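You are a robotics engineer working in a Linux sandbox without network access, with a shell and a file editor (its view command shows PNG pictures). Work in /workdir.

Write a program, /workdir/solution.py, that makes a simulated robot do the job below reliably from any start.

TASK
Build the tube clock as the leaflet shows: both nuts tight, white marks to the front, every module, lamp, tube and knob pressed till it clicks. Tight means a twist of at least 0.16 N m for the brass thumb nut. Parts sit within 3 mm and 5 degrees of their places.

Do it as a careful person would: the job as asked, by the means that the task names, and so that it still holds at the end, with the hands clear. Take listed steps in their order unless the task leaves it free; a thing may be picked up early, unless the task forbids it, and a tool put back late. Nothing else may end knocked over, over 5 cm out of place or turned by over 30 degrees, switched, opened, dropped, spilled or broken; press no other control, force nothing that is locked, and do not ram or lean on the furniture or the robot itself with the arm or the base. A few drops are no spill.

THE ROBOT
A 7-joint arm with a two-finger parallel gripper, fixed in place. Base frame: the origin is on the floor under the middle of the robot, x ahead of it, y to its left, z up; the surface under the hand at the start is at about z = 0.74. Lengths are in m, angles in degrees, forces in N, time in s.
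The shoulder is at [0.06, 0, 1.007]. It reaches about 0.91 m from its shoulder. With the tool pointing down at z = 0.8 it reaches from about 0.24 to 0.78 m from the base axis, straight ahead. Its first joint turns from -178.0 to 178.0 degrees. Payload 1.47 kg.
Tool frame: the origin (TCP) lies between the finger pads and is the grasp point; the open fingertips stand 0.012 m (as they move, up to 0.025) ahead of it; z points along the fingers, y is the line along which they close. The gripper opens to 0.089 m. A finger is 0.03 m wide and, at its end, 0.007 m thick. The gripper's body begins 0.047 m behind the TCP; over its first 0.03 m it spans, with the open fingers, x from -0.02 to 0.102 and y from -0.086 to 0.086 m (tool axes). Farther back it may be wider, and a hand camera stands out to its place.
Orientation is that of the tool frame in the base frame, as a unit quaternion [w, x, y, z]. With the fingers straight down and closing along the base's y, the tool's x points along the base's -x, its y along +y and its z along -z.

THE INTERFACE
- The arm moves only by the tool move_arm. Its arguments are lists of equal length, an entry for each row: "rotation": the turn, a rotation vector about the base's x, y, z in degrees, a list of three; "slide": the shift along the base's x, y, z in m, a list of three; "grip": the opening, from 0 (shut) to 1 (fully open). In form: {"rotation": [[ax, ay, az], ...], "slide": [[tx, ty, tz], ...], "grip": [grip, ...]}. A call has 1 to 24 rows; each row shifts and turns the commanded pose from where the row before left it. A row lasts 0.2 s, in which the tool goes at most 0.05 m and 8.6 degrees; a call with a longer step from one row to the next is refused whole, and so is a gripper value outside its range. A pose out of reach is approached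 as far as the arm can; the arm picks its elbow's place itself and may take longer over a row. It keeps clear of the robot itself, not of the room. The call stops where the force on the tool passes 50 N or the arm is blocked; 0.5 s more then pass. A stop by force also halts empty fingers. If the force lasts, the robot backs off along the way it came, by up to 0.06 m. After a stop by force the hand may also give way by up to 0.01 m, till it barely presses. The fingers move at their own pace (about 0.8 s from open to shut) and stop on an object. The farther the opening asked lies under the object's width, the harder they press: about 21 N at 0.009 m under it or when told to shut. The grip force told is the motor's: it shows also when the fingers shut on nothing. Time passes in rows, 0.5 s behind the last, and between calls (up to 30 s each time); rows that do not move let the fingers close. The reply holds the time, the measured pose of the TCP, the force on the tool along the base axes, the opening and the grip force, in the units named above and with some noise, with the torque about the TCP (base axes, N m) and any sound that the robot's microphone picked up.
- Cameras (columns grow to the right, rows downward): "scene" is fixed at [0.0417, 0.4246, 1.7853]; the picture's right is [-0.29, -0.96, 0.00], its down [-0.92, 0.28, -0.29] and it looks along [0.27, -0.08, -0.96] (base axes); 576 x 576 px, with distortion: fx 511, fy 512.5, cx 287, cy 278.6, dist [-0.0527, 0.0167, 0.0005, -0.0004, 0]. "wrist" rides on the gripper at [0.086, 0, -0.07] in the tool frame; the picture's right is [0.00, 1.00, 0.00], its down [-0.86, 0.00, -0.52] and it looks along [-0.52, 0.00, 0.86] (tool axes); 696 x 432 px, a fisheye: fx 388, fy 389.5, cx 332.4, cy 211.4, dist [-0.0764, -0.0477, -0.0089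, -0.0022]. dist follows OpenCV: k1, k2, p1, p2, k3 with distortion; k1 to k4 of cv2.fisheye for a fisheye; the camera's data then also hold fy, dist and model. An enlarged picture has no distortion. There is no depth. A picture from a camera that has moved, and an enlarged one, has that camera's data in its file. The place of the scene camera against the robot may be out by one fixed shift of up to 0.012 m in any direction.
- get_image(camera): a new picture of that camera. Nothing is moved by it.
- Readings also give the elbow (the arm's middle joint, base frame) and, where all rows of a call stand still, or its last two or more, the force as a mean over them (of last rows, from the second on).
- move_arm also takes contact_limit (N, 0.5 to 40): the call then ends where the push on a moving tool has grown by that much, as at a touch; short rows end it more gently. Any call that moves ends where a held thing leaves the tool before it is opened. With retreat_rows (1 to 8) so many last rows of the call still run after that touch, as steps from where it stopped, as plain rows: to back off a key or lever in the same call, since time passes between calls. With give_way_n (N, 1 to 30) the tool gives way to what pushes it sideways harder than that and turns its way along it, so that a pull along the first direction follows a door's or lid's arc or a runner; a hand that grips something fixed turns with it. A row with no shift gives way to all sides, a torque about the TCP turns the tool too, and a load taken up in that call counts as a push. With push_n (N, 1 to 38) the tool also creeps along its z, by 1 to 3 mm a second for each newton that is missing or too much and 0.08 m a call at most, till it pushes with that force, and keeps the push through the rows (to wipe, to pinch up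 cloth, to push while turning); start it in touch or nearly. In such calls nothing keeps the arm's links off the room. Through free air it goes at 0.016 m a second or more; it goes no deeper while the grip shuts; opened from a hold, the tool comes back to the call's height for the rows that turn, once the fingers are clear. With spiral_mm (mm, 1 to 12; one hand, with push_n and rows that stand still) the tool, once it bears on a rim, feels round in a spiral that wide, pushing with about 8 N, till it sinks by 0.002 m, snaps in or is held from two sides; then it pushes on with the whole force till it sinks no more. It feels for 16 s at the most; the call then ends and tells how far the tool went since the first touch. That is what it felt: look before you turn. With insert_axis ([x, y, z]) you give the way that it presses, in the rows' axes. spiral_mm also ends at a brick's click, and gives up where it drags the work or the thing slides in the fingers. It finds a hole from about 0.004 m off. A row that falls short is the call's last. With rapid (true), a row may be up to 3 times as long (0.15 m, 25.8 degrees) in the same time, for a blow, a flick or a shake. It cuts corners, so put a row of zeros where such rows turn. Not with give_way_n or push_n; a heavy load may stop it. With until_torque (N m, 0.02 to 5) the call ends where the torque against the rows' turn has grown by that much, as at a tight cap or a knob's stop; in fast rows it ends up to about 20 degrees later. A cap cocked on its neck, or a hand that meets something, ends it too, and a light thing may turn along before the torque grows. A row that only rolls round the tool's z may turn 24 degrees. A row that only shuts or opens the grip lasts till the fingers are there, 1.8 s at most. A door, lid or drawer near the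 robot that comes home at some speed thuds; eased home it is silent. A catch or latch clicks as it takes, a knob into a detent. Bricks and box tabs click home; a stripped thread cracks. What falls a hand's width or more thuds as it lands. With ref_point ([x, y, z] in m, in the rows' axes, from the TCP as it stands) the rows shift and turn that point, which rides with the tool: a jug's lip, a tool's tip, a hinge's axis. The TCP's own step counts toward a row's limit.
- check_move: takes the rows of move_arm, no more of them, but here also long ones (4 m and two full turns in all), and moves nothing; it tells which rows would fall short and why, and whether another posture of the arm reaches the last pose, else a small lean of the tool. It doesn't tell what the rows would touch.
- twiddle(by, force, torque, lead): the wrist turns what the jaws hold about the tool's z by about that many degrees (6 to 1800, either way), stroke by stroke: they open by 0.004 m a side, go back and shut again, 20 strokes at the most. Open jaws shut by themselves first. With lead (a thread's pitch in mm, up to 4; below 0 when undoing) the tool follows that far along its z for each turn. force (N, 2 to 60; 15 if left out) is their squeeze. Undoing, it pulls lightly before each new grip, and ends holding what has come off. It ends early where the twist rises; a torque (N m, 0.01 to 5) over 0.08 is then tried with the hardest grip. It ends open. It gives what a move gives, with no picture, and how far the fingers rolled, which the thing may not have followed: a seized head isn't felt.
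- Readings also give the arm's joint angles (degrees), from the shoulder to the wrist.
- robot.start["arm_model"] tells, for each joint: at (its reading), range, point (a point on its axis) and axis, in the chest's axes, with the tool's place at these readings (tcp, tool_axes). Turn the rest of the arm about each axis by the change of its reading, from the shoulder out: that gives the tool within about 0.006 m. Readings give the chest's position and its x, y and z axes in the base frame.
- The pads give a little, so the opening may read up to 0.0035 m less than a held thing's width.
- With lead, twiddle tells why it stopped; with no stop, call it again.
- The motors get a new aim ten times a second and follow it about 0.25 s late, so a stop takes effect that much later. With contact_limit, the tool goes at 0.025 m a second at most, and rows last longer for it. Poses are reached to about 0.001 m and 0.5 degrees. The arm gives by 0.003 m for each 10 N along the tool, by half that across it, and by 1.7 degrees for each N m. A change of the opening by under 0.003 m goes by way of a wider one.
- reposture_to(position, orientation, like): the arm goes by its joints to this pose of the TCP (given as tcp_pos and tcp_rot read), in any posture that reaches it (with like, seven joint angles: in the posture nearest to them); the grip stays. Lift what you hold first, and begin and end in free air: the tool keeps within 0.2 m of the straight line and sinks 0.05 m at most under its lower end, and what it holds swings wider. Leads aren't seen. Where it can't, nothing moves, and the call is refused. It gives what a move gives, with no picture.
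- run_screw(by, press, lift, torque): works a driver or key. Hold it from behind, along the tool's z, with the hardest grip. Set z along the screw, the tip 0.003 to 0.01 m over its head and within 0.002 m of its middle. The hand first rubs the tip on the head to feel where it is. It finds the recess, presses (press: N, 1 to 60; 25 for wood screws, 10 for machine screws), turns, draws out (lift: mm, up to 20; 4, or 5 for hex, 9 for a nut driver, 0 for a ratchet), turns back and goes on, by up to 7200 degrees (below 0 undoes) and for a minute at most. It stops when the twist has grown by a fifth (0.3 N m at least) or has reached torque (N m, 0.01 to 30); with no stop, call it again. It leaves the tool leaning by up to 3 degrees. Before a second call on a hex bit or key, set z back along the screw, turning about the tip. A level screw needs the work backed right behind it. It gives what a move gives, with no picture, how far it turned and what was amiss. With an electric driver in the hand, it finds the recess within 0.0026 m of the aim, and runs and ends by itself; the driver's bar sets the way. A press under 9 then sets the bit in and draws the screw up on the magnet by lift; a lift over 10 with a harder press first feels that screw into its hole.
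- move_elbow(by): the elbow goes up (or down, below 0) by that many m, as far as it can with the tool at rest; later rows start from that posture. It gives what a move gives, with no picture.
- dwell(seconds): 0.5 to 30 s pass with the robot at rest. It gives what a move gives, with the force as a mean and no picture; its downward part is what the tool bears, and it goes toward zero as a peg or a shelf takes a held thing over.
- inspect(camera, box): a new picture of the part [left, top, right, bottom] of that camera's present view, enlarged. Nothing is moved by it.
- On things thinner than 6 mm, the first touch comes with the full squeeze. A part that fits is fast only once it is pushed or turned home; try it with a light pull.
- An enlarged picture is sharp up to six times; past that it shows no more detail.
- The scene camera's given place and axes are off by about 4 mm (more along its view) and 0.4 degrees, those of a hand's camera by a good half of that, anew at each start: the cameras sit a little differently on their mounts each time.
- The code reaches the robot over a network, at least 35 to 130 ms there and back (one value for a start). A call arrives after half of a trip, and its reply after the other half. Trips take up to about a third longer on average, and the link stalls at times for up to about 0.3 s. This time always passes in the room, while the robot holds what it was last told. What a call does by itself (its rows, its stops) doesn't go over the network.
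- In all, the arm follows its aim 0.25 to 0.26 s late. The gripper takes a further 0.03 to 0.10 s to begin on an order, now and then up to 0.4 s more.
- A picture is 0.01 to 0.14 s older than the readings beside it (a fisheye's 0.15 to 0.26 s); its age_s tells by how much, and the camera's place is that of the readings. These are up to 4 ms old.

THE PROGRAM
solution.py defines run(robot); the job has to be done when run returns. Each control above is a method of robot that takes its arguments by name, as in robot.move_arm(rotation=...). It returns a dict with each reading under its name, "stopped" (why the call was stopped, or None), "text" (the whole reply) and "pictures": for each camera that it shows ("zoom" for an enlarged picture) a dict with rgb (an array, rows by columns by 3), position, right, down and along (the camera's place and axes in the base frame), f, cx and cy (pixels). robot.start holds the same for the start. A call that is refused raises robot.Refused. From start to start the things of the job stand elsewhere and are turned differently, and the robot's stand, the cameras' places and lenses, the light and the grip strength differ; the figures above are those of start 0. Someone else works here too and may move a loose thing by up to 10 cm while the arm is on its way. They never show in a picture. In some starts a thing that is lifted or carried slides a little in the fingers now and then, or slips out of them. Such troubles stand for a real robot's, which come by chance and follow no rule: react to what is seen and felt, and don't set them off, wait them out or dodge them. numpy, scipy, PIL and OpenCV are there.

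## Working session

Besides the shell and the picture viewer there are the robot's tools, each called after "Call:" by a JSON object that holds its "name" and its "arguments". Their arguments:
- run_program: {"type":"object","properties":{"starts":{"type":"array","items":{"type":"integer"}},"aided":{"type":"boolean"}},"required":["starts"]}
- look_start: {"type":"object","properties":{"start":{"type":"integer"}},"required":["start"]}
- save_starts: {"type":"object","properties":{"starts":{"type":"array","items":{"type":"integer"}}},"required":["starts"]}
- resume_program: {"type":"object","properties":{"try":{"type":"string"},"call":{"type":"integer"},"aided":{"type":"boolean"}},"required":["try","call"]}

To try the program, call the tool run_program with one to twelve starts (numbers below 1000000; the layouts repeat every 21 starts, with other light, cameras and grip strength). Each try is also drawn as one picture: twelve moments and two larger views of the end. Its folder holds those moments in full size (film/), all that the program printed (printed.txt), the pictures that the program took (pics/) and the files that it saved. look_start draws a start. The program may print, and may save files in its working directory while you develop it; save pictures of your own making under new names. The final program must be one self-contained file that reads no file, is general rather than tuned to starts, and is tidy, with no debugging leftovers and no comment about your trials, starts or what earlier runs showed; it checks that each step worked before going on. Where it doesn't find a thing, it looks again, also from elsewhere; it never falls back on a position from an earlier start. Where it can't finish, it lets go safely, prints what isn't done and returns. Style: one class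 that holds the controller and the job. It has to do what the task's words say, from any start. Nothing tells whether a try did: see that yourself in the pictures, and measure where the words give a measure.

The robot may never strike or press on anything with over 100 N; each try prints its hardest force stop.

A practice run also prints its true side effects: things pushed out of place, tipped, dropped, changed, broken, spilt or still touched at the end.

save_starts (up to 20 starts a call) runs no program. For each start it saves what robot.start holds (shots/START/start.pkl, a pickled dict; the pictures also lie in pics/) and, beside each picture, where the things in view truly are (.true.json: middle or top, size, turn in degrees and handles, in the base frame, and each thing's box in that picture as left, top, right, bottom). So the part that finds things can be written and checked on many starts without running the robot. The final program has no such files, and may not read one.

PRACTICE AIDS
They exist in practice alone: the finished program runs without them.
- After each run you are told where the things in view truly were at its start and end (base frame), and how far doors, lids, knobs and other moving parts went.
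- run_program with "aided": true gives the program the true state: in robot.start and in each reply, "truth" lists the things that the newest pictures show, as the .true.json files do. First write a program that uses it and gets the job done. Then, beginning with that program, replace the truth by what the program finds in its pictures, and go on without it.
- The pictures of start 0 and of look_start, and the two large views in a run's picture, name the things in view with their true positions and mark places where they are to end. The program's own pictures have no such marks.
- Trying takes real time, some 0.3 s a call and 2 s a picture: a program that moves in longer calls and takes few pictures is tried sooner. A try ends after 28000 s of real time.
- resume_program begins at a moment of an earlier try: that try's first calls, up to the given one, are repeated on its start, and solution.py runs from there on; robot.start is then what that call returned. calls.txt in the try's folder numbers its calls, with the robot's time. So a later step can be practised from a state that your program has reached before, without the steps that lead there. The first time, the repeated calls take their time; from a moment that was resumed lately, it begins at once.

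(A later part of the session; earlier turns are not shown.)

```bash
cd /workdir; cat src/p0_math.py src/p1_shape.py src/p2_parts.py src/p2b_hand.py
```

```text
import contextlib
import functools
import itertools
from types import SimpleNamespace as Record

import cv2
import numpy as np
from scipy.spatial import ConvexHull
from scipy.spatial.transform import Rotation

# ---------------------------------------------------------------------------
# Frames. Lengths are in mm and angles in degrees; a pose is a 4 x 4 matrix.
# ---------------------------------------------------------------------------
X, Y, Z = np.eye(3)


def length(v):
    return np.sqrt(np.einsum("...i,...i", v, v))


def unit(v):
    return np.asarray(v, float) / (length(v)[..., None] + 1e-12)


def wrap(angle):
    return (angle + 180.0) % 360.0 - 180.0


def heading(v):
    return np.degrees(np.arctan2(v[..., 1], v[..., 0]))


def angle_between(a, b):
    return np.degrees(np.arccos(np.clip(np.sum(unit(a) * unit(b), axis=-1), -1, 1)))


def pose(at=(0, 0, 0), axes=np.eye(3)):
    T = np.tile(np.eye(4), (*np.broadcast_shapes(np.shape(at)[:-1], np.shape(axes)[:-2]), 1, 1))
    T[..., :3, 3], T[..., :3, :3] = at, axes
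    return T


def shift(x=0.0, y=0.0, z=0.0):
    return pose((x, y, z))


def turn(axis, angle=1.0):
    """The turn about an axis; several axes or several angles give several turns."""
    vector = np.asarray(axis, float) * np.asarray(angle, float)[..., None]
    return pose(axes=Rotation.from_rotvec(vector, degrees=True).as_matrix())


def turn_of(T):
    return Rotation.from_matrix(T[..., :3, :3]).as_rotvec(degrees=True)


def swing(a, b):
    """The shortest turn that takes direction a to direction b."""
    return turn(unit(np.cross(a, b) + 1e-7 * X), angle_between(a, b))


def nudge(step):
    """A pose from three shifts and a rotation vector."""
    step = np.asarray(step, float)
    return pose(step[..., :3]) @ turn(step[..., 3:])


def inv(T):
    return np.linalg.inv(T)


def apply(T, points):
    return np.asarray(points, float) @ np.swapaxes(T[..., :3, :3], -1, -2) + (
        T[:3, 3] if T.ndim == 2 else T[..., None, :3, 3])


def moved(T, by):
    return pose(by) @ T


def tilt_of(T):
    return angle_between(T[..., :3, 2], Z)


# The tool pointing down, with its camera on the +x side.
DOWN = turn(X, 180)
# The hand camera's nominal place on the tool (x right, y down, z along).
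MOUNT = pose((85.5, 0, -70.4), np.array([[0, 1, 0], [-0.856, 0, -0.517], [-0.517, 0, 0.856]]).T)


# ---------------------------------------------------------------------------
# Shapes: convex solids, with the rims of holes drawn on their faces.
# ---------------------------------------------------------------------------
def circle(r, x=0.0, y=0.0, sides=36):
    a = (np.arange(sides) + 0.5) * 2 * np.pi / sides
    return np.c_[x + r * np.cos(a), y + r * np.sin(a)]


def oblong(span, width, x=0.0, y=0.0, taper=0.0):
    a, b = span / 2, width / 2
    return np.array([[-a, -b], [a, -b], [a - taper, b], [taper - a, b]]) + (x, y)


def level(outline, z):
    return np.c_[outline, np.full(len(outline), float(z))]


def prism(outline, low, high):
    return np.vstack([level(outline, low), level(outline, high)])


def lathe(*profile):
    return np.vstack([level(circle(r), z) for r, z in profile])


def dots(a, b, step):
    n = max(1, int(round(length(b - a) / step)))
    return a + np.outer((np.arange(n) + 0.5) / n, b - a)


def solid(corners, colour="black", edges="all"):
    """A convex body. The edges that show are 'all', those of the 'top', its 'outline' or 'none'."""
    hull, middle = ConvexHull(corners), (corners.min(0) + corners.max(0)) / 2
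    return Record(corners=corners, hull=hull, colour=colour, edges=edges, middle=middle,
                  radius=length(corners - middle).max(), planes=np.unique(hull.equations.round(5), axis=0))


def inside(body, points, margin=0.0):
    return (points @ body.planes[:, :3].T + body.planes[:, 3]).max(-1) < margin


def shape(solids, holes=(), step=1.0):
    """Samples the edges and the skin of solids. A hole is (radius, x, the height of a rim, +1 if it faces up)."""
    edges, skin = [], []
    for index, body in enumerate(solids):
        hull, normals = body.hull, body.hull.equations[:, :3]
        for i, k in itertools.product(range(len(normals)), range(3 * (body.edges != "none"))):
            j = hull.neighbors[i, k]
            flat = normals[i] @ normals[j]
            if j > i and flat < 0.9998 and (body.edges != "top" or max(normals[i, 2], normals[j, 2]) > 0.99):
                a, b = hull.points[np.delete(hull.simplices[i], k)]
                sharp = flat < 0.85 and body.edges != "outline"
                edges += [[*p, *unit(b - a), *normals[i], *normals[j], sharp] for p in dots(a, b, step)]
        a, b, c = hull.points[hull.simplices].transpose(1, 0, 2)
        area = length(np.cross(b - a, c - a)) / 2
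        count = np.arange(int(area.sum() / (1.6 * step) ** 2) + 1) + 0.5
        face = np.searchsorted(np.cumsum(area), count / len(count) * area.sum())
        u, v = np.sqrt(count * 0.7549 % 1)[:, None], (count * 0.5698 % 1)[:, None]
        points = (1 - u) * a[face] + u * (1 - v) * b[face] + u * v * c[face]
        skin.append(np.c_[points, normals[face], np.full(len(face), index)])
    skin = np.vstack(skin)
    for index, body in enumerate(solids):
        if body.colour != "glass":
            skin = skin[(skin[:, 6] == index) | ~inside(body, skin[:, :3] + 0.1 * skin[:, 3:6])]
    for r, x, z, up in holes:
        rim = level(circle(r, x), z)
        for a, b in zip(rim, np.roll(rim, -1, axis=0)):
            edges += [[*p, *unit(b - a), *up * Z, *up * Z, True] for p in dots(a, b, step)]
        skin = skin[(length(skin[:, :2] - (x, 0)) > r) | (np.abs(skin[:, 2] - z) > 1)]
    return Record(solids=solids, edges=np.array(edges).reshape(-1, 13), skin=skin,
                  corners=np.vstack([body.corners for body in solids]))


def hidden(solids, eye, points):
    """Which points the opaque solids hide from the eye."""
    covered = np.zeros(len(points), bool)
    reach, ray = length(eye - points)[:, None], unit(eye - points)
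    offsets, radii = np.array([body.middle for body in solids]) - eye, np.array([body.radius for body in solids])
    close = (offsets @ ray.T) ** 2 > (np.sum(offsets ** 2, axis=1) - radii ** 2)[:, None]
    for k in np.flatnonzero(close.any(1)):
        planes, near = solids[k].planes, np.flatnonzero(close[k] & ~covered)
        if len(near) and solids[k].colour != "glass":
            rate = planes[:, :3] @ ray[near].T + 1e-9
            cross = -(planes[:, :3] @ points[near].T + planes[:, 3:] + 0.05) / rate
            enter = np.where(rate < 0, cross, 0).max(0, initial=0.3)
            covered[near] = enter < np.where(rate > 0, cross, reach[near].T).min(0)
    return covered


def contour(form, eye):
    """The edge samples of a shape that show from the eye, and their directions."""
    e = form.edges
    ray = eye - e[:, :3]
    first, second = np.sum(ray * e[:, 6:9], 1) > 0, np.sum(ray * e[:, 9:12], 1) > 0
    e = e[(first != second) | (first & (e[:, 12] > 0))]
    e = e[~hidden(form.solids, eye, e[:, :3])]
    return e[:, :3], e[:, 3:6]


# ---------------------------------------------------------------------------
# The kit. Its frame has the origin on the mat under the middle of the socket
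# row, x to the clock's right and y to its back. A part's frame has the origin
# at its foot and -y to its front.
# ---------------------------------------------------------------------------
def keyed(r, flat):
    """The outline of a tube's plug or socket: round at the back, flat at the front."""
    a, x = np.radians(np.arange(0, 181, 36)), r - flat * np.tan(np.radians(18))
    return np.vstack([r * np.c_[np.cos(a), np.sin(a)], [[-x, -flat], [x, -flat]]])


def bulb(r, low, shoulder, top):
    return lathe((r, low), *[(r * np.cos(a), shoulder + (top - shoulder) * np.sin(a))
                             for a in np.radians([0, 20, 40, 60, 80])])


def mark(r, width, low, high):
    return solid(prism(oblong(width, 0.6, y=0.3 - r), low, high), "white")


def module(colour, plug, *solids):
    return shape([solid(prism(oblong(44, 28), 7, 8.6), colour),
                  solid(prism(oblong(plug, 6, taper=1.8), 0, 7), "black", "none"), *solids])


def rod(r, start, end, z):
    return apply(shift(z=z) @ turn(Y, 90), lathe((r, start), (r, end)))


def rests_of(form, middle):
    """The ways in which a shape can lie on a plane: poses with its middle over the origin."""
    hull, rests = ConvexHull(form.corners), []
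    for corners, plane in zip(hull.points[hull.simplices], hull.equations):
        shares = np.linalg.solve((corners - middle).T, plane[:3])
        T = shift(z=-plane[:3] @ middle - plane[3]) @ swing(plane[:3], -Z) @ pose(-middle)
        if shares.min() > -1e-3 * shares.max() and all(angle_between(T[2, :3], R[2, :3]) > 5 for R in rests):
            rests.append(T)
    return np.array(rests)


def pinch(across, start, end, cost=0.0, closing=None):
    """A hold along a line from start to end, whose two sides lie 'across' away from it."""
    closing = unit(across if closing is None else closing)
    return Record(across=across, ends=np.array([start, end], float), cost=cost, closing=closing, width=2 * across @ closing)


def part(form, colours, grips, is_round=False, keyed=False, clicks=False):
    """colours are those to look for; grips are the pinches that hold it."""
    middle = (form.corners.min(0) + form.corners.max(0)) / 2 * Z
    weight = form.skin[:, 2].mean() * Z
    probes = [form.skin[form.skin[:, 6] == index] for index in range(len(form.solids))]
    probes = [p[np.linspace(0, len(p) - 1, 10 + 170 * len(p) // len(form.skin)).astype(int)] for p in probes]
    return Record(**vars(form), colours=colours, grips=grips, is_round=is_round, keyed=keyed, clicks=clicks, middle=middle,
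                  marked=is_round and keyed, size=np.ptp(form.corners, axis=0), rests=rests_of(form, weight), probes=np.vstack(probes),
                  rims=form.edges[(np.arange(300) * 0.618034 % 1 * len(form.edges)).astype(int)])


TUBE_X, LAMP_X, STUD_X, SHAFT_X = (-114, -78, -18, 18, 78, 114), (-48, 48), (-152, 152), (-138, 138)
CARD_GRIPS = [pinch(14 * Y, (-22, 0, 7.8), (22, 0, 7.8), 3.5), pinch(22 * X, (0, -14, 7.8), (0, 14, 7.8), 4)]
PARTS = {
    "fascia": part(shape([solid(prism(oblong(332, 44), 0, 4), "brass")],
                         [(r, x, z, up) for r, row in ((14.05, TUBE_X), (7.5, LAMP_X), (3.45, STUD_X)) for x in row
                          for z, up in ((4, 1), (0, -1))], 2.0),
                   ["brass"], [pinch(22 * Y, (-14, 0, 2), (14, 0, 2), 2.5 * abs(lean), Y + lean * Z) for lean in (0, -0.2, 0.2)]),
    "red module": part(module("red", 28, solid(prism(oblong(19.7, 17.75), 8.6, 22.6), "black", "outline"),
                              solid(prism(oblong(11.7, 18), 8.6, 22.8), "yellow", "top"),
                              solid(prism(circle(3.7, -16, 4.4), 8.6, 19.7), "blue", "outline"),
                              solid(prism(oblong(6, 8.5, 16.3, -3.5), 8.6, 10.6), "black", "none")),
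                       ["red"], [pinch(10 * Y, 8.6 * Z, 22.6 * Z), *CARD_GRIPS], keyed=True, clicks=True),
    "blue module": part(module("blue", 21, solid(lathe((11.35, 8.6), (11.35, 16.6)), "black", "outline"),
                               solid(lathe((10, 16.6), (10, 17.6)), "steel", "top"),
                               solid(prism(oblong(6.5, 9.9, 16.2), 8.6, 10.6), "black", "outline")),
                        ["blue"], [*[pinch(apply(turn(Z, yaw), 11.35 * Y), 8.6 * Z, 16.6 * Z, abs(yaw) / 200)
                                     for yaw in (0, 30, -30, 60, -60)], *CARD_GRIPS], keyed=True, clicks=True),
    "yellow module": part(module("yellow", 17, solid(prism(oblong(24, 16), 8.6, 18.4), "white", "outline"),
                                 solid(rod(4.5, -21, 21, 16)), solid(rod(5.2, 12, 19, 16), "orange", "outline")),
                          ["yellow"], [pinch(8 * Y, 8.6 * Z, 18.4 * Z), *CARD_GRIPS], keyed=True, clicks=True),
    "tube": part(shape([solid(lathe((12.95, 8.3), (12.95, 21.7))), solid(bulb(12.65, 21.7, 63.8, 75.1), "glass", "outline"),
                        solid(prism(keyed(7, 4.1), 0, 8.3), "black", "none"), mark(13.25, 4.1, 13.2, 20.8),
                        *[solid(lathe((10.55, z - 0.5), (10.55, z)), "mica", "top") for z in (26, 61)]]),
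                 ["black", "glass"], [pinch(12.7 * Y, 22 * Z, 62 * Z), pinch(37.5 * Z, (-3, 0, 37.5), (3, 0, 37.5), 0.5)],
                 is_round=True, keyed=True, clicks=True),
    "lamp": part(shape([solid(lathe((6.25, 8), (6.25, 21.2))), solid(bulb(6.05, 21.2, 55.8, 62.2), "glass", "outline"),
                        solid(lathe((2.8, 0), (2.8, 8)), "black", "none"), mark(6.9, 3.1, 13, 20.5),
                        *[solid(lathe((2.5, z - 1.55), (2.5, z + 1.55)), "orange", "outline") for z in (35.4, 50.5)]]),
                 ["orange"], [pinch(6.15 * Y, 22 * Z, 55 * Z)], is_round=True, keyed=True, clicks=True),
    "nut": part(shape([solid(lathe((12, 6.5), (12, 16)), "brass"), solid(lathe((7, 0), (7, 6.5)), "brass")],
                      [(3, 0, 16, 1), (3, 0, 0, -1)]),
                ["brass"], [pinch(12 * Y, 6.5 * Z, 16 * Z)], is_round=True),
    "knob": part(shape([solid(lathe((11.2, 0), (11.2, 15.5), (10, 17.3)), "cream")], [(7.5, 0, 17.3, 1), (3.2, 0, 0, -1)]),
                 ["cream"], [pinch(11.1 * Y, 0 * Z, 15.5 * Z)], is_round=True, clicks=True),
    "spacer": part(shape([solid(lathe((6.8, 0), (6.8, 14)), "brass")], [(3.9, 0, 14, 1), (3.9, 0, 0, -1)]),
                   ["brass"], [pinch(6.8 * Y, 0 * Z, 14 * Z)], is_round=True),
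}
REVERSIBLE = ("spacer", "fascia")
BOARD = shape([solid(prism(keyed(11.6, 8.5) + (x, 0), 24, 36), "white", "top") for x in TUBE_X]
              + [solid(prism(oblong(11.5, 9.7, x), 24, 36), "white", "top") for x in LAMP_X]
              + [solid(prism(oblong(span, 13, x, 60, 3.9), 24, 32.9), colour, "top")
                 for span, x, colour in ((39.2, -72.7, "red"), (31.8, 0, "blue"), (27.7, 72.9, "yellow"))], step=1.5)
MAT = oblong(860, 340, y=8)
TABLE = -12.0
MAT_SLAB = solid(prism(MAT, TABLE, 0), "mat", "none")


def fixture(outline, top, colour, low=0.0):
    return solid(prism(outline, low, top), colour, "none")


FIXTURES = shape([
    MAT_SLAB,
    fixture(oblong(346, 127, y=28), 22, "walnut"), fixture(oblong(336, 115, y=28), 24, "pcb", 22), *BOARD.solids,
    *[fixture(oblong(30, 10, 163 * side, y), 8, "wood") for side in (-1, 1) for y in (-39.5, 95.5)],
    *[fixture(oblong(10, 34, 177.5 * side, y), 8, "wood") for side in (-1, 1) for y in (-27, 83)],
    *[fixture(circle(3, x, sides=12), 47.5, "steel", 24) for x in STUD_X],
    *[fixture(circle(3, x, 60, 12), 45, "steel", 24) for x in SHAFT_X],
    *[fixture(oblong(12.5, 12.5, x, 60), 31, "steel", 24) for x in SHAFT_X],
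    *[fixture(oblong(156, 24, x, 18), 12, "black") for x in (-315, 315)],
    *[fixture(oblong(17, 17, x, -57), 12, "black") for x in (-375, 375)],
    fixture(oblong(42, 17, -255, 108), 12, "black"), fixture(oblong(17, 35, -345, 108), 12, "black"),
    fixture(oblong(31, 17, 255, 108), 12, "black"),
    *[fixture(oblong(8, 56, x, -110), 14, "wood") for x in (-135, 135)],
    *[fixture(circle(2.2, x, -107, 8), 8, "wood") for x in (-310, -250, 250, 310)]], step=2.5)

# Where the parts belong on the clock, in the leaflet's order.
SEATS = {
    "red module": [shift(-72.7, 60, 26)], "blue module": [shift(0, 60, 26)], "yellow module": [shift(72.9, 60, 26)],
    "spacer": [shift(x, 0, 24) for x in STUD_X], "fascia": [shift(0, 0, 38)], "nut": [shift(x, 0, 42) for x in STUD_X],
    "lamp": [shift(x, 0, 28) for x in LAMP_X], "tube": [shift(x, 0, 27.5) for x in TUBE_X],
    "knob": [shift(x, 60, 36) for x in SHAFT_X]}
# The holes, slots and rests on the mat in which a part stands upright.
HOLDERS = {
    "red module": [shift(-255, 108, 5)], "blue module": [shift(-345, 108, 5) @ turn(Z, 90)],
    "yellow module": [shift(255, 108, 5)], "fascia": [shift(0, -110, 14)],
    "lamp": [shift(x, -57, 4) for x in (-375, 375)],
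    "tube": [shift(x, 18, 3.5) for x in (-380, -315, -250, 250, 315, 380)]}


# ---------------------------------------------------------------------------
# The hand, in the tool frame.
# ---------------------------------------------------------------------------
WIDEST = 88.5
PAD = np.array([[-15.5, -40], [15.5, -40], [15.5, -2], [13.5, 0], [-13.5, 0], [-15.5, -2]])


def finger_reach(width):
    """How far the fingertips stand ahead of the TCP."""
    return np.sqrt(55 ** 2 - (width / 2 - 10) ** 2) - 30


def block(x, y, z):
    return np.array(list(itertools.product(x, y, z)), float)


def finger(width):
    """The corners of a finger's pad, its holder and its links."""
    y, tip = width / 2, finger_reach(width)
    links = [(y + 2, tip - 42), (y + 6, tip - 33), (y + 21, tip - 35), (y + 36, tip - 55),
             (54 + 0.39 * width, -38 - 0.3 * width), (54 + 0.39 * width, -95), (0, -60)]
    return [np.array([(x, y + out, tip + z) for x, z in PAD for out in (0, 6.5)]),
            block((-8, 8), (y + 6, y + 13), (tip - 45, tip - 8)),
            np.array([(x, y, z) for y, z in links for x in (-15, 15)])]


@functools.cache
def fingers(narrow, wide):
    """The room that the fingers sweep between two openings."""
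    swept = [np.vstack(pair) * (1, side, 1) for pair in zip(finger(narrow), finger(wide)) for side in (-1, 1)]
    return shape([solid(corners) for corners in swept], step=6)


PALM = shape([solid(np.vstack([block((-26, 26), (-53, 53), [-44]), block((-40, 40), (-53, 53), (-130, -150))])),
              solid(block((30, 113), (-17, 17), (-60, -104))), solid(block((-62, -30), (-19, 19), (-75, -138))),
              solid(prism(circle(45, sides=8), -230, -150))], step=11)


@functools.cache
def hand_points(narrow, wide):
    forms = fingers(narrow, wide), PALM
    points = np.vstack([points[:, :3] for form in forms for points in (form.corners, form.edges, form.skin)])
    return points[(points[:, 2] > -80) | (length(points[:, :2]) > 42)]
```

```bash
cd /workdir; cat src/p5_plan.py; cat src/dev_tail.py src/dev_exp.py
```

```text
# ---------------------------------------------------------------------------
# Reach and grasps.
# ---------------------------------------------------------------------------
def posture(tools, shoulder):
    """For tool poses (z up), with the elbow high: the end joints' angles, how stretched the arm is, and if it is at ease."""
    def corner(a, b, across):
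        return np.degrees(np.arccos(np.clip((a ** 2 + b ** 2 - across ** 2) / (2 * a * b), -1, 1)))

    def around(axis, a, b):
        return np.degrees(np.arctan2(np.sum(np.cross(a, b) * axis, axis=-1), np.sum(a * b, axis=-1)))

    upper_arm, forearm, bend, offset, hand = 297.7, 351.1, 12.75, 76.0, 246.8
    ahead = tools[..., :3, 2]
    flange = tools[..., :3, 3] - hand * ahead - shoulder
    outward = unit(flange * (1, 1, 0))
    for _ in range(5):
        wrist = flange - offset * outward
        span, radial = length(wrist), unit(wrist * (1, 1, 0))
        slope = np.radians(angle_between(wrist, Z) + corner(span, forearm, upper_arm) + bend)[..., None]
        along = radial * np.sin(slope) + Z * np.cos(slope)
        outward = unit(along - ahead * np.sum(along * ahead, axis=-1, keepdims=True))
    roll, pitch = around(along, np.cross(Z, radial), np.cross(along, ahead)), angle_between(along, ahead)
    last = around(ahead, outward, tools[..., :3, 0])
    at_ease = ((span > 230) & (span < 640) & (length(wrist[..., :2]) > 150) & (np.abs(roll) < 115)
               & (pitch > 14) & (pitch < 140) & (np.abs(last) < 160))
    return Record(first=heading(wrist), last=last, stretch=np.maximum(span - 625, 0), at_ease=at_ease)


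def lean_of(tools):
    return angle_between(tools[..., :3, 2], -Z)


@functools.cache
def grasps_of(kind, index):
    """The tool poses, in a part's frame, that hold it by one of its pinches, and how poor each hold is."""
    part = PARTS[kind]
    grip = part.grips[index]
    reach, span = finger_reach(grip.width), length(grip.ends[1] - grip.ends[0])
    endwise = abs(grip.closing[2]) > 0.9
    side = unit(np.cross(grip.closing, -X if endwise else -Z))
    facing = pose(axes=np.array([side, grip.closing, np.cross(side, grip.closing)]).T)
    facings = facing @ turn(Y, np.arange(-180, 180, 7.5))
    anchors = np.linspace(*grip.ends, 5) if span > 8 else grip.ends.mean(0, keepdims=True)
    pads = [(-across, 0, depth - reach) for across in (0, -6, 6, -12, 12) for depth in (1, 2.2, 3.5, 5, 7, 9.5)]
    grasps = (pose(anchors)[:, None, None] @ facings[:, None] @ pose(pads)).reshape(-1, 4, 4)
    lines = apply(inv(grasps), dots(*grip.ends, span / 20)[None] + np.array([grip.across, -grip.across])[:, None, None])
    x, depth = lines[..., 0], reach - lines[..., 2]
    touch = np.clip(np.min([15.5 - np.abs(x), depth, 39 - depth], axis=0) / 3.5, 0, 1)
    hold = np.minimum(touch.mean(2).min(0) * span / min(span, 24), 1)
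    off_centre = np.abs(np.sum(x * touch, axis=(0, 2))) / (touch.sum(axis=(0, 2)) + 1e-6)
    cost = 3 * (1 - hold) + 0.04 * off_centre + 0.004 * depth.max(axis=(0, 2)) + grip.cost
    keep, jaws = hold > 0.22, fingers(round(grip.width) + 7, round(grip.width) + 14)
    points = np.vstack([part.probes[:, :3], part.rims[:, :3]])
    for some in np.array_split(np.flatnonzero(keep), 30):
        local = apply(inv(grasps[some]), points)
        keep[some] = ~np.any([inside(body, local, margin).any(1)
                              for form, margin in ((PALM, 4), (jaws, 2.5)) for body in form.solids], axis=0)
    if endwise or not part.is_round:
        return (grasps[keep] @ turn(Z, [0, 180])[:, None]).reshape(-1, 4, 4), np.tile(cost[keep], 2)
    spins = np.arange(0, 360, 15)
    on_edges = (kind == "tube") & (spins % 30 == 0)  # A tube has twelve sides, and keeps its turn best between two flats.
    return (turn(Z, spins)[:, None] @ grasps[keep]).reshape(-1, 4, 4), np.add.outer(0.9 * on_edges, cost[keep]).ravel()


def strain_of(tools, shoulder, most_lean):
    """How awkward tool poses are for taking or leaving a part; infinite where they won't do."""
    lean, strain = lean_of(tools), np.full(tools.shape[:-2], np.inf)
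    fair = (lean <= most_lean) & (np.abs(tools[..., 2, 1]) < 0.3)
    low, high = posture(tools[fair], shoulder), posture(moved(tools[fair], 45 * Z), shoulder)
    strain[fair] = np.where(low.at_ease & high.at_ease, lean[fair] / 40 + (lean[fair] / 50) ** 2
                            + 2 * np.abs(tools[fair][:, 2, 1]) + 0.25 * (low.last / 150) ** 2 + high.stretch / 12, np.inf)
    return strain


def way_out(tool):
    """The direction nearest to upward in which the open fingers slide off a part."""
    return unit(Z - tool[..., :3, 1] * tool[..., 2:3, 1])


def crowding_of(tools, relief, width, gap):
    """How close the hand comes to the relief, opening from a width by a gap on each side; infinite if it touches."""
    points = hand_points(round(width), min(round(width + 2 * gap), WIDEST))
    room = headroom(relief, points[points[:, 2] > finger_reach(width + 2 * gap) - 3], tools)
    for rise in (0, 25):
        free = room > 0.8
        room[free] = np.minimum(room[free], headroom(relief, points, moved(tools[free], rise * way_out(tools[free]))))
    return np.where(room > 0.8, 0.4 * np.maximum(3 - room, 0), np.inf)


def cheapest(costs, best, count):
    """Yields batches of flat indices by rising cost, as long as they may beat the best so far."""
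    order = np.argsort(costs, axis=None)[:np.isfinite(costs).sum()]
    for start in range(0, len(order), count):
        if costs.flat[order[start]] < best.cost - 0.05:
            yield order[start:start + count]


def best_move(kind, T, targets, costs, relief, shoulder, most_lean):
    """The best grasp for taking a part from the pose T to any of the targets, or None."""
    best = Record(cost=np.inf)
    for index, grip in enumerate(PARTS[kind].grips):
        grasps, own = grasps_of(kind, index)
        own = own + strain_of(T @ grasps, shoulder, 56)
        if most_lean < 5:
            own[length(grasps[:, :2, 3]) > 0.5] = np.inf
        for gap, extra in ((6.5, 0), (3.5, 0.5)):
            for chosen in cheapest(own + extra + costs.min(), best, 400):
                taking = own[chosen] + extra + crowding_of(T @ grasps[chosen], relief, grip.width, gap)
                lean = angle_between(-targets[:, None, 2, :3], grasps[chosen, :3, 2])
                both = np.where(lean <= most_lean, taking + costs[:, None], np.inf)
                for pairs in itertools.islice(cheapest(both + lean / 40 + (lean / 50) ** 2, best, 500), 12):
                    t, g = np.unravel_index(pairs, both.shape)
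                    tools = targets[t] @ grasps[chosen[g]]
                    cost = both[t, g] + strain_of(tools, shoulder, most_lean)
                    cost[cost < best.cost] += crowding_of(tools[cost < best.cost], relief, grip.width, gap)
                    k = np.argmin(cost)
                    if cost[k] < best.cost:
                        vars(best).update(cost=cost[k], grip=grip, gap=gap, grasp=grasps[chosen[g[k]]], target=targets[t[k]])
    return best if np.isfinite(best.cost) else None


def free_spots(relief, shoulder, radius):
    """A few places on the mat with that much room around them, in easy reach; the roomiest first."""
    room = cv2.distanceTransform(np.uint8(relief == 0), cv2.DIST_L2, 5)
    open_air = cv2.distanceTransform(np.uint8(relief < 30), cv2.DIST_L2, 5)
    merit = np.minimum(room, radius + 25) + np.minimum(open_air, 100) / 3 - np.abs(length(CELLS - shoulder[:2]) - 470) / 12
    merit[room < min(radius + 4, 0.9 * room.max())] = -np.inf
    spots = []
    while len(spots) < 3 and np.isfinite(merit.max()):
        spots.append(np.r_[CELLS[np.unravel_index(np.argmax(merit), merit.shape)], 0.0])
        merit[length(CELLS - spots[-1][:2]) < 90] = -np.inf
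    return spots


def viewpoint(point, distance, side, tilt, relief, shoulder):
    """The tool pose nearest to the wished one that is in reach and in free air, and from which the point shows."""
    turned, tilted, farther, rolled = np.array(list(itertools.product(
        (0, 15, -15, 30, -30, 50, -50, 75, -75, 110, -110, 150, -150), (0, -8, 8, -18, 18), (1, 1.25, 1.6), (0, 30, -30, 65, -65)))).T
    cameras = pose(point) @ turn(Z, side + turned) @ turn(Y, tilt + tilted) @ pose(np.outer(distance * farther, Z))
    tools = cameras @ turn(Z, rolled - 90) @ DOWN @ turn(X, -5) @ inv(MOUNT)
    rays = point + unit(cameras[:, None, :3, 3] - point) * np.arange(20, 180, 4)[:, None]
    cost = (np.abs(turned) / 20 + np.abs(tilted) / 8 + 5 * farther + np.abs(rolled) / 40
            + 4 * np.any(rays[..., 2] < height_under(relief, rays), axis=1))
    arm, room = posture(tools, shoulder), widened(relief, 12)
    for k in np.argsort(cost + arm.stretch / 8):
        if arm.at_ease[k] and headroom(room, hand_points(round(WIDEST), round(WIDEST)), tools[k]) > 22:
            return tools[k]
    return None


def line(start, goal, step, roll=0.0):
    """Poses from just after the start to the goal, a row apart. The tool rolls by about the given angle."""
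    lean, way = swing(start[:3, 2], goal[:3, 2]), (goal - start)[:3, 3]
    roll += wrap(turn_of(inv(lean @ start) @ goal)[2] - roll)
    shares = np.linspace(0, 1, int(max(length(way) / step, (length(turn_of(lean)) + abs(roll)) / 8.2)) + 2)[1:]
    return pose(start[:3, 3] + np.outer(shares, way), (turn(turn_of(lean), shares) @ start @ turn(Z, roll * shares))[:, :3, :3])


def route(start, goal, last_joint, shoulder):
    """Poses from the start to the goal along which the arm stays at ease and its last joint within range."""
    def leg(a, b, last):
        here, there = posture(a, shoulder), posture(b, shoulder)
        return line(a, b, 45, there.last - (last + wrap(here.last - last)) - wrap(there.first - here.first))

    path = leg(start, goal, last_joint)
    if not posture(path, shoulder).at_ease[2:-2].all():
        middle = (start + goal)[:3, 3] / 2 - shoulder
        middle[:2] *= np.clip(length(middle[:2]), 380, 580) / length(middle[:2])
        last = np.clip((last_joint + posture(goal, shoulder).last) / 2, -140, 140)
        via = pose(shoulder + middle) @ turn(Z, heading(middle) - last) @ DOWN
        path = [*leg(start, via, last_joint), *leg(via, goal, last)]
    return np.array([start, *path])


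# ===== DEV =====
import pickle, time, os, traceback, glob
MAX_TROUBLES = 4
MAX_REAL = 2700
STOP_AFTER = None
np.set_printoptions(precision=1, suppress=True, linewidth=200)
Base = ClockBuilder
def pf(kind, T): return '%s %s tilt %.0f yaw %.0f' % (kind, middle_of(PARTS[kind], T), tilt_of(T), heading(T[:3, 0]))
class ClockBuilder(Base):
    def __init__(self, robot):
        self.ncall = 0; self.nview = 0; self.logf = open('log.txt', 'a'); self.t0 = time.time()
        if robot.start['clock'] < 1: super().__init__(robot)
        else:
            states = [pickle.load(open(f, 'rb')) for f in glob.glob('/workdir/tmp/resume*.pk')]
            vars(self).update(min(states, key=lambda s: length((s['kit'] @ s['aim'])[:3, 3] - 1000 * np.array(robot.start['tcp_pos'])))); self.robot, self.reply = robot, robot.start
            for t in self.things: vars(t).setdefault('mark', 0)
            self.clutter = np.maximum(clutter_of(FLOOR > TABLE), 50)
            if self.bare is not None:
                if self.bare.ndim == 1: self.bare = np.unpackbits(self.bare)[:FLOOR.size].reshape(FLOOR.shape) > 0
                self.note_clutter()
        self.troubles = 0
    def log(self, *a): print('%4d %5.0f' % (self.ncall, self.reply['clock']), *a, file=self.logf, flush=True)
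    def checkpoint(self):
        d = {k: v for k, v in vars(self).items() if k not in ('robot', 'logf', 'reply', 't0', 'clutter')}
        if d['bare'] is not None: d['bare'] = np.packbits(d['bare'])
        pickle.dump(d, open('state_%d.pk' % self.ncall, 'wb'))
    def call(self, control, **kw):
        self.ncall += 1
        if time.time() - self.t0 > MAX_REAL: self.troubles = 99; globals()['PATIENCE'] = 0
        try: return super().call(control, **kw)
        finally:
            r = self.reply; T = self.tool(); opt = {k: v for k, v in kw.items() if k not in ('rotation', 'slide', 'grip', 'insert_axis')}
            extra = {k[:8]: str(v)[:60] for k, v in r.items() if k not in ('stopped', 'text', 'clock', 'tcp_pos', 'tcp_rot', 'wrist_force', 'ft_torque', 'width', 'grip_force', 'joint angles', 'elbow', 'chest position', 'chest axes', 'pictures', 'truth', 'mean force') and not k.startswith('joints allow') and not k.startswith('stop')}
            self.log('   .', control[:6], len(kw.get('slide', [])), opt or '', T[:3, 3], 'lean %.0f' % lean_of(T), 'F', np.array(r['wrist_force']) @ self.kit[:3, :3], 'Mz %.2f' % r['ft_torque'][2], 'w %.1f' % self.width(), 'q', np.round(r['joint angles']).astype(int), (r['stopped'] or '')[:60], extra or '',
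                     ('part %s' % self.carried()[:3, 3]) if self.held else '')
    def look(self, point, size, without=None):
        self.ncall += 1; real = self.robot.inspect; got = {}
        class R:
            def inspect(_, **k): got['r'] = real(**k); return got['r']
        keep, self.robot = self.robot, R()
        try: v = super().look(point, size, without)
        finally: self.robot = keep
        v.name = self.ncall; self.truth = got['r'].get('truth', [])
        pickle.dump(dict(f=v.f, centre=v.centre, distance=v.distance, told=v.told, mount=v.mount, camera=v.camera, width=self.width(), tool=v.hand[0][1], mat=self.mat, kit=self.kit, eye=self.eye, point=point,
                         things=[(t.kind, t.T, t is without) for t in self.things], held=self.held and (self.held.kind, self.carried()), truth=self.truth), open('view_%d.pk' % self.ncall, 'wb'))
        near = sorted(self.truth, key=lambda t: length(apply(inv(self.kit), 1000 * np.array(t['centre'])) - point))[:1] if size < 380 and size != 300 else []
        self.log('  look', np.array(point), size.__round__(), *['TRUE %s %s tilt %s yaw %.0f' % (t['name'][:14], apply(inv(self.kit), 1000 * np.array(t['centre'])), t['tilt'], wrap(t['yaw'] - heading(self.kit[:3, 0]))) for t in near])
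        return v
    def locate_clock(self):
        super().locate_clock(); self.log('KIT', self.kit[:3, 3], '%.2f' % heading(self.kit[:3, 0]), 'eye', self.eye[:3, 3], turn_of(self.eye) * 10, 'mat', self.mat * 100); self.checkpoint()
    def add(self, find, views):
        self.log(' ADD', pf(find.kind, find.T), 'sup %.2f mark %.2f' % (find.support, find.mark)); super().add(find, views)
    def examine(self, thing):
        self.log(' EXAMINE', pf(thing.kind, thing.T)); v = super().examine(thing)
        self.log(' SEEN' if v else ' NOT SEEN', pf(thing.kind, thing.T), 'sup %.2f mark %.2f views %d' % (getattr(thing, 'support', 0), getattr(thing, 'mark', 0), len(v or []))); return v
    def plan(self, thing, *a):
        t = time.process_time(); m = super().plan(thing, *a)
        if m: G = thing.T @ m.grasp; H = m.target @ m.grasp
        self.log(' PLAN %.1fs' % (time.process_time() - t), *(['cost %.2f w %.0f gap %.1f' % (m.cost, m.grip.width, m.gap), 'tip', apply(m.grasp, finger_reach(m.grip.width) * Z), 'lean %.0f -> %.0f cam %.0f -> %.0f' % (lean_of(G), lean_of(H), heading(G[:3, 0]), heading(H[:3, 0])), 'to', pf(thing.kind, m.target)] if m else ['none'])); return m
    def pick(self, thing, *a):
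        super().pick(thing, *a); self.log(' PICKED', pf(thing.kind, thing.T))
    def check_hold(self):
        T = self.carried(); tool = self.tool(); super().check_hold(); F = self.carried(); D = inv(tool) @ F @ inv(T) @ tool
        self.log(' HOLD', pf(self.held.kind, T), 'by', (F - T)[:3, 3], turn_of(D), 'grip', self.reply['grip_force'])
    def sits(self, thing):
        ok = super().sits(thing); self.log(' SITS', ok); return ok
    def attempt(self, thing, seat=None):
        self.checkpoint(); self.log('ATTEMPT', thing.kind, None if seat is None else seat[:3, 3], 'real %.0f' % (time.time() - self.t0)); super().attempt(thing, seat)
        if self.troubles >= MAX_TROUBLES: raise Trouble('dev: too many troubles')
    def recover(self):
        self.troubles += 1; self.log('RECOVER', traceback.format_exc().strip().split('\n')[-1].split('Trouble')[-1]); super().recover()
    def build(self):
        if self.bare is None:
            if self.mat is None: self.locate_clock()
            self.survey()
        if STOP_AFTER == 'survey': return self.checkpoint()
        self.tidy()
        for kind in SEATS: self.install(kind)
        self.checkpoint()
Logged = ClockBuilder
class ClockBuilder(Logged):
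    def build(self):
        def at(x, y, z, lean, w=20):
            return shift(x, y, z) @ turn(Y, lean) @ DOWN @ shift(z=-finger_reach(w))
        def tip(): return apply(self.tool(), finger_reach(self.width()) * Z)
        def rep(s): self.log('X', s, tip(), 'lean %.1f' % lean_of(self.tool()), np.array(self.reply['wrist_force']) @ self.kit[:3, :3], str(self.reply['stopped'])[:30])
        self.view(np.array([-450, -90, 0.]), 200, 250, -60, 25)
        self.opening = 20
        self.travel(at(-432, -100, 90, 12)); self.move(at(-432, -100, 8, 12), 5, contact_limit=3); rep('down')
        self.move(at(-432, -100, -3, 12), 1, contact_limit=2); rep('mat top')
        self.move(at(-434, -100, 9, 12), 3, rest=2)
        self.move(at(-452, -100, 9, 12), 1, contact_limit=2); rep('wall')
        self.move(moved(self.aim, -5 * X), 0.5, contact_limit=6); rep('wall 6N')
        self.move(at(-436, -100, 9, 12), 3, rest=2)
        self.move(at(-456, -100, 9, 12), 1, contact_limit=2); rep('wall again')
        x = tip()[0] + 0.4
        self.move(at(x, -100, 9, 12), 3, rest=2)
        self.move(at(x, -100, -9, 12), 1, contact_limit=2); rep('down along the wall')
        self.move(moved(self.aim, 5 * X), 0.5, contact_limit=2); rep('mat edge')
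        self.move(moved(self.aim, (0, 0, 90)), 10)
        self.view(np.array([-450, -90, 0.]), 200, 250, -60, 25)
```

```bash
cd /workdir; sed -n 1,300p src/p6_job.py
```

```text
# ---------------------------------------------------------------------------
# The controller and the job. Poses are in the kit's frame unless noted.
# ---------------------------------------------------------------------------
SURE, MARKED = 0.42, 0.4
PATIENCE = 5000
MOST_LEAN = {"nut": 1, "fascia": 8, "knob": 16, "red module": 35, "blue module": 35, "yellow module": 35}


class Trouble(Exception):
    """A step didn't work out."""


class ClockBuilder:
    def __init__(self, robot):
        self.robot, self.reply = robot, robot.start
        self.rng = np.random.default_rng(0)
        self.wrist = robot.start["pictures"]["wrist"]
        self.kit, self.eye, self.mat = np.eye(4), np.eye(4), None
        self.aim, self.opening = self.tool(), WIDEST
        self.held, self.clicked = None, False
        self.things, self.bare = [], None
        self.clutter = np.maximum(clutter_of(FLOOR > TABLE), 50)

    # ----- The arm -----------------------------------------------------------

    def tool(self):
        w, x, y, z = self.reply["tcp_rot"]
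        return inv(self.kit) @ pose(1000 * np.array(self.reply["tcp_pos"]), Rotation.from_quat([x, y, z, w]).as_matrix())

    def width(self):
        return 1000 * self.reply["width"]

    def shoulder(self):
        return apply(inv(self.kit), 1000 * np.array(self.reply["chest position"]) + 60 * X)

    def inward(self, point):
        return heading(self.shoulder() - point)

    def shift_frame(self, kit):
        self.aim, self.kit = inv(kit) @ self.kit @ self.aim, kit

    def call(self, control, **arguments):
        """Runs a control, keeps track of the commanded pose, and notices a click or the loss of a part."""
        try:
            self.reply = getattr(self.robot, control)(**arguments)
        except self.robot.Refused as refusal:
            self.aim = self.tool()
            raise Trouble(f"a move was refused ({refusal})")
        self.clicked |= "snap" in str(self.reply.get("heard"))
        tool = self.tool()
        miss = np.r_[tool[:3, 3] - self.aim[:3, 3], turn_of(tool @ inv(self.aim))]
        share = 1 if self.reply["stopped"] or "push_n" in arguments or length(miss) > 5 else 0.2
        self.aim = pose(self.aim[:3, 3] + share * miss[:3], (turn(miss[3:], share) @ self.aim)[:3, :3])
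        if self.held and abs(self.width() + 1 - self.held.grip.width) > 4:
            raise Trouble(f"the {self.held.kind} has slipped")
        return not self.reply["stopped"]

    def follow(self, path, **options):
        """Moves the tool through the poses; tells whether it got through without a stop."""
        for start in range(0, len(path), 24):
            poses = self.kit @ np.array([self.aim, *path[start:start + 24]])
            self.aim = inv(self.kit) @ poses[-1]
            if not self.call("move_arm", rotation=turn_of(poses[1:] @ inv(poses[:-1])).tolist(),
                             slide=(np.diff(poses[:, :3, 3], axis=0) / 1000).tolist(),
                             grip=[self.opening / WIDEST] * (len(poses) - 1), **options):
                return False
        return True

    def move(self, goal, step=25, rest=0, **options):
        return self.follow([*line(self.aim, goal, step), *[goal] * rest], **options)

    def grip(self, opening):
        self.opening = min(opening, WIDEST)
        self.follow([self.aim])

    def squeeze(self, width):
        """Closes the fingers on something that wide, lightly at first."""
        self.grip(width - 1)
        self.grip(0)

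    def travel(self, goal):
        """Takes the tool to a pose: up, across in free air, and down."""
        points = hand_points(round(min(self.opening, self.width())), round(max(self.opening, self.width())))
        relief = widened(self.relief(), 12)
        if self.held:
            points = np.vstack([points, apply(inv(self.held.grasp), PARTS[self.held.kind].skin[::5, :3])])
        elif length((goal - self.aim)[:2, 3]) > 60:
            relief = np.maximum(relief, 66)
        for attempt in range(3):
            if abs(self.reply["joint angles"][2]) > 40:
                self.call("move_elbow", by=0.3)
            path = route(self.aim, goal, self.reply["joint angles"][6], self.shoulder())
            cruise = np.max(path[:, 2, 3] - headroom(relief, points, path)) + 22
            path[:, 2, 3] = np.maximum(path[:, 2, 3], cruise)
            outward = unit((path[:, :3, 3] - self.shoulder()) * (1, 1, 0))
            path = moved(path, -outward * np.maximum(posture(path, self.shoulder()).stretch - 12, 0)[:, None])
            up, down = line(self.aim, path[0], 35), line(path[-1], goal, 25)
            if self.follow([*up, *path, *down, goal, goal]) and length((self.tool() - goal)[:3, 3]) < 5:
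                return
        raise Trouble("the arm didn't get to its place")

    # ----- Looking -----------------------------------------------------------

    def relief(self, without=None):
        """Everything that the hand has to keep clear of."""
        return np.maximum(self.ground(without), self.clutter)

    def ground(self, without=None):
        """Everything that a part may rest on."""
        ground = BARE_KIT
        for form, T in self.known(without):
            ground = with_solids(ground, form.solids, T)
        return ground

    def known(self, without=None):
        return [(PARTS[thing.kind], thing.T) for thing in self.things if thing is not without]

    def others(self, without=None):
        return [(FIXTURES, np.eye(4)), *self.known(without)]

    def look(self, point, size, without=None):
        """An enlarged picture of the place around a point, size mm wide, from where the hand is."""
        tool, frame = self.tool(), np.array(self.wrist["rgb"].shape[1::-1])
        ahead = apply(inv(tool @ MOUNT), point)
        half = np.clip(self.wrist["f"] * size / length(ahead) / 2, 36, frame[1] / 2 - 1)
        pixel = np.clip(cv2.fisheye.projectPoints(ahead[None, None], *lens_of(self.wrist))[0].ravel(), half, frame - half)
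        box = [int(pixel[k] + side * int(half)) for side in (-1, 1) for k in (0, 1)]
        picture = self.robot.inspect(camera="wrist", box=box)["pictures"]["zoom"]
        view = Record(image=cv2.GaussianBlur(np.float32(picture["rgb"]), (0, 0), 1), f=picture["f"],
                      centre=np.array([picture["cx"], picture["cy"]]), distance=length(ahead), told=camera_of(picture),
                      mount=self.kit @ tool @ MOUNT, hand=[(fingers(round(self.width()), round(self.width())), tool)])
        view.camera = corrected(view, self.kit, self.eye)
        self.mat = mat_colour(view) if self.mat is None else self.mat
        draw_maps(view, self.mat)
        cover(view, self.known(without))
        return view

    def view(self, point, size, distance, side, tilt, without=None):
        """Looks at a point from as near as can be to the wished distance, side and tilt from the vertical."""
        tool = viewpoint(np.asarray(point, float), distance, side, tilt, self.relief(without), self.shoulder())
        if tool is None:
            raise Trouble("a place is out of the camera's reach")
        self.opening = WIDEST
        self.travel(tool)
        return self.look(point, size, without)

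    def locate_clock(self):
        """Finds the mat from afar, then the board from close by, which also calibrates the hand camera."""
        picture = self.robot.start["pictures"]["scene"]
        for attempt in range(3):
            self.shift_frame(find_mat(picture))
            middle, self.mat = np.array([0, 25, 30.0]), None
            views = [self.view(middle, 360, 380, self.inward(middle) + 30 - 40 * attempt, 30)]
            self.shift_frame(self.kit @ find_board(views[0]))
            for x, distance, side, tilt in ((-60, 190, 70, 46), (60, 200, 150, 22), (-60, 270, -140, 30),
                                            (60, 190, -75, 46), (0, 200, -35, 22)):
                views.append(self.view(middle + x * X, 160, distance, self.inward(middle) + side, tilt))
            kit, eye = calibrate(views, self.kit)
            if edge_support(views, BOARD, np.eye(4)) > 0.72 - 0.08 * attempt:
                self.shift_frame(kit)
                self.eye = eye
                return
            self.travel(moved(self.aim, (150 - 300 * attempt, -100, 150)))
            picture = self.robot.get_image(camera="scene")["pictures"]["scene"]
        raise Trouble("the clock wasn't found")

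    def survey(self, turned=0):
        """Looks over the whole mat and its surroundings, and finds all loose parts anew."""
        spots = [np.array([x, y * flip, 0.0]) + 28 * Y for x, flip in ((-385, 1), (-130, -1), (130, 1), (385, -1))
                 for y in (-103, 103)]
        views = [self.view(spot, 300, 370, self.inward(spot) + side + turned, 30 - abs(turned) / 4)
                 for side, order in ((-30, spots), (30, spots[::-1])) for spot in order]
        self.things = [thing for thing in self.things if thing.done]
        if self.bare is None:
            self.bare = bare_table(views)
            self.note_clutter()
        self.take_stock(views)

    def note_clutter(self):
        self.clutter = clutter_of(self.bare | (widened(self.ground(), 4) > widened(FLOOR, 4)))

    def missing(self, kind):
        return len(SEATS[kind]) - sum(thing.kind == kind for thing in self.things)

    def is_vacant(self, kind, T):
        middle = middle_of(PARTS[kind], T)
        return all(length(middle_of(PARTS[thing.kind], thing.T) - middle) > 11 + 9 * (thing.kind == kind)
                   for thing in self.things if "fascia" not in (kind, thing.kind) or kind == thing.kind)

    def add(self, find, views):
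        self.things.append(find)
        for view in views:
            cover(view, self.known())

    def forget(self, thing):
        self.things = [other for other in self.things if other is not thing]

    def take_stock(self, views):
        """Adds the missing parts that the views show: first those in holders or on the clock, then all others."""
        for view in views:
            cover(view, self.known())
        for kind, part in PARTS.items():
            for T in HOLDERS.get(kind, []) + [moved(seat, 3 * Z) for seat in SEATS[kind]]:
                near = showing(views, middle_of(part, T), 0.4 * part.size.max())
                if near and self.missing(kind) and self.is_vacant(kind, T) and colour_merit(near, part, T[None]) > -0.2:
                    find = appraise(near, kind, [T], self.ground(), self.others())
                    if find.support > SURE:
                        self.add(find, views)
        for kind in PARTS:
            while self.missing(kind) and self.seek(views, kind):
                self.note_clutter()

    def seek(self, views, kind):
        """Adds one more part of a kind, if the views show one. Doubtful finds get a closer look."""
        part, ground, doubtful = PARTS[kind], self.ground(), []
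        room = (widened(widened(np.uint8(self.bare), 45), -49) > 0) | (widened(FLOOR, 24) > TABLE)
        places = itertools.zip_longest(*[likely_places(views, part, colour, ground, room) for colour in part.colours])
        for place in itertools.islice(filter(None, itertools.chain.from_iterable(places)), 8):
            near = showing(views, place.at, 0.4 * part.size.max())
            poses = hunt(near, part, place, ground, self.rng)
            find = appraise(near, kind, poses, ground, self.others()) if len(poses) else None
            if find and self.is_vacant(kind, find.T):
                if find.support > SURE:
                    self.add(find, views)
                    return True
                doubtful.append(find)
        for find in sorted(doubtful, key=lambda find: -find.support)[:3]:
            if find.support > 0.18 and self.examine(find) and self.is_vacant(kind, find.T):
                self.add(find, views)
                return True
        return False

    def examine(self, thing):
        """Looks at a loose part from close by, and from more sides till it is sure. Gives the views, if it is there."""
        kind, part, views = thing.kind, PARTS[thing.kind], []
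        ground, others, find = self.ground(thing), self.others(thing), thing
        turns, sides = iter((45, -45, 115, -115, 180, 0)), []

        def wants_mark():
            return part.marked and tilt_of(find.T) < 6

        def mark_was_faced():
            return find.mark > MARKED and any(abs(wrap(heading(-find.T[:3, 1]) - side)) < 25 for side in sides)

        while len(views) < 6:
            middle, upright = middle_of(part, find.T), tilt_of(find.T) < 6
            face_it = wants_mark() and find.mark > MARKED and not mark_was_faced()
            sides.append(heading(-find.T[:3, 1]) if face_it else self.inward(middle) + next(turns))
            size = part.size.max() + (30 if upright else 60)
            views.append(self.view(middle, size, 220 + size / 4, sides[-1], 50 if wants_mark() else 35, thing))
            find = appraise(views, kind, [find.T, thing.T][:len(views)], ground, others)
            if find.support < 0.5 or not upright:
                place = Record(colour=part.colours[-1], at=middle)
                find = appraise(views, kind, [find.T, *hunt(views, part, place, ground, self.rng)], ground, others)
            if find.support > SURE - 0.03 * min(len(views), 3):
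                vars(thing).update(vars(find))
                if mark_was_faced() if wants_mark() else tilt_of(find.T) < 6 or len(views) > 1:
                    break
            elif len(views) > 2 or (len(views) > 1 and find.support < 0.2):
                return None
        return views

    def find_again(self, kind, places):
        """Searches around the places where a part may have been lost, and then all over."""
        for place in places:
            if any(map(self.missing, PARTS)):
                self.take_stock([self.view(place * (1, 1, 0), 330, 380, self.inward(place) + side, tilt)
                                 for side, tilt in ((-45, 32), (0, 15), (45, 32))])
        for turned in (0, 25, -25):
            if self.missing(kind) and self.reply["clock"] < PATIENCE:
                self.survey(turned)

    # ----- Handling ----------------------------------------------------------

    def plan(self, thing, targets, costs, most_lean):
        """The best way to take a part to one of the targets, or None."""
        part, spin = PARTS[thing.kind], np.eye(4)
        if part.is_round and 6 < tilt_of(thing.T) < 174:
            spin = turn(Z, heading(thing.T[2, :2]) + 15)
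        move = best_move(thing.kind, thing.T @ spin, np.array(targets), np.array(costs, float),
                         widened(self.relief(thing), 2), self.shoulder(), most_lean)
        if move:
            vars(move).update(kind=thing.kind, mark=thing.mark, grasp=spin @ move.grasp, target=move.target @ inv(spin))
        return move

    def plan_to_seat(self, thing, seat):
        part = PARTS[thing.kind]
        if part.marked and (tilt_of(thing.T) > 6 or thing.mark < MARKED):
            return None
        spins = [0] if part.keyed else range(0, 360, 15 if part.is_round else 180)
        return self.plan(thing, [seat @ turn(Z, spin) for spin in spins], [0] * len(spins), MOST_LEAN.get(thing.kind, 23))

    def plan_to_rest(self, thing, away=0):
        """The best way to stand a part in a holder or lay it in the open, so many mm away or more, or None."""
        part, places = PARTS[thing.kind], []
        for holder in HOLDERS.get(thing.kind, []):
            if not part.keyed or headroom(self.ground(thing), part.skin[part.skin[:, 2] > 9, :3] * (1.2, 1.2, 1), holder) > 0:
                far = length((holder - thing.T)[:2, 3]) / 1000 + max(0, length(holder[:2, 3] - self.shoulder()[:2]) - 620) / 50
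```

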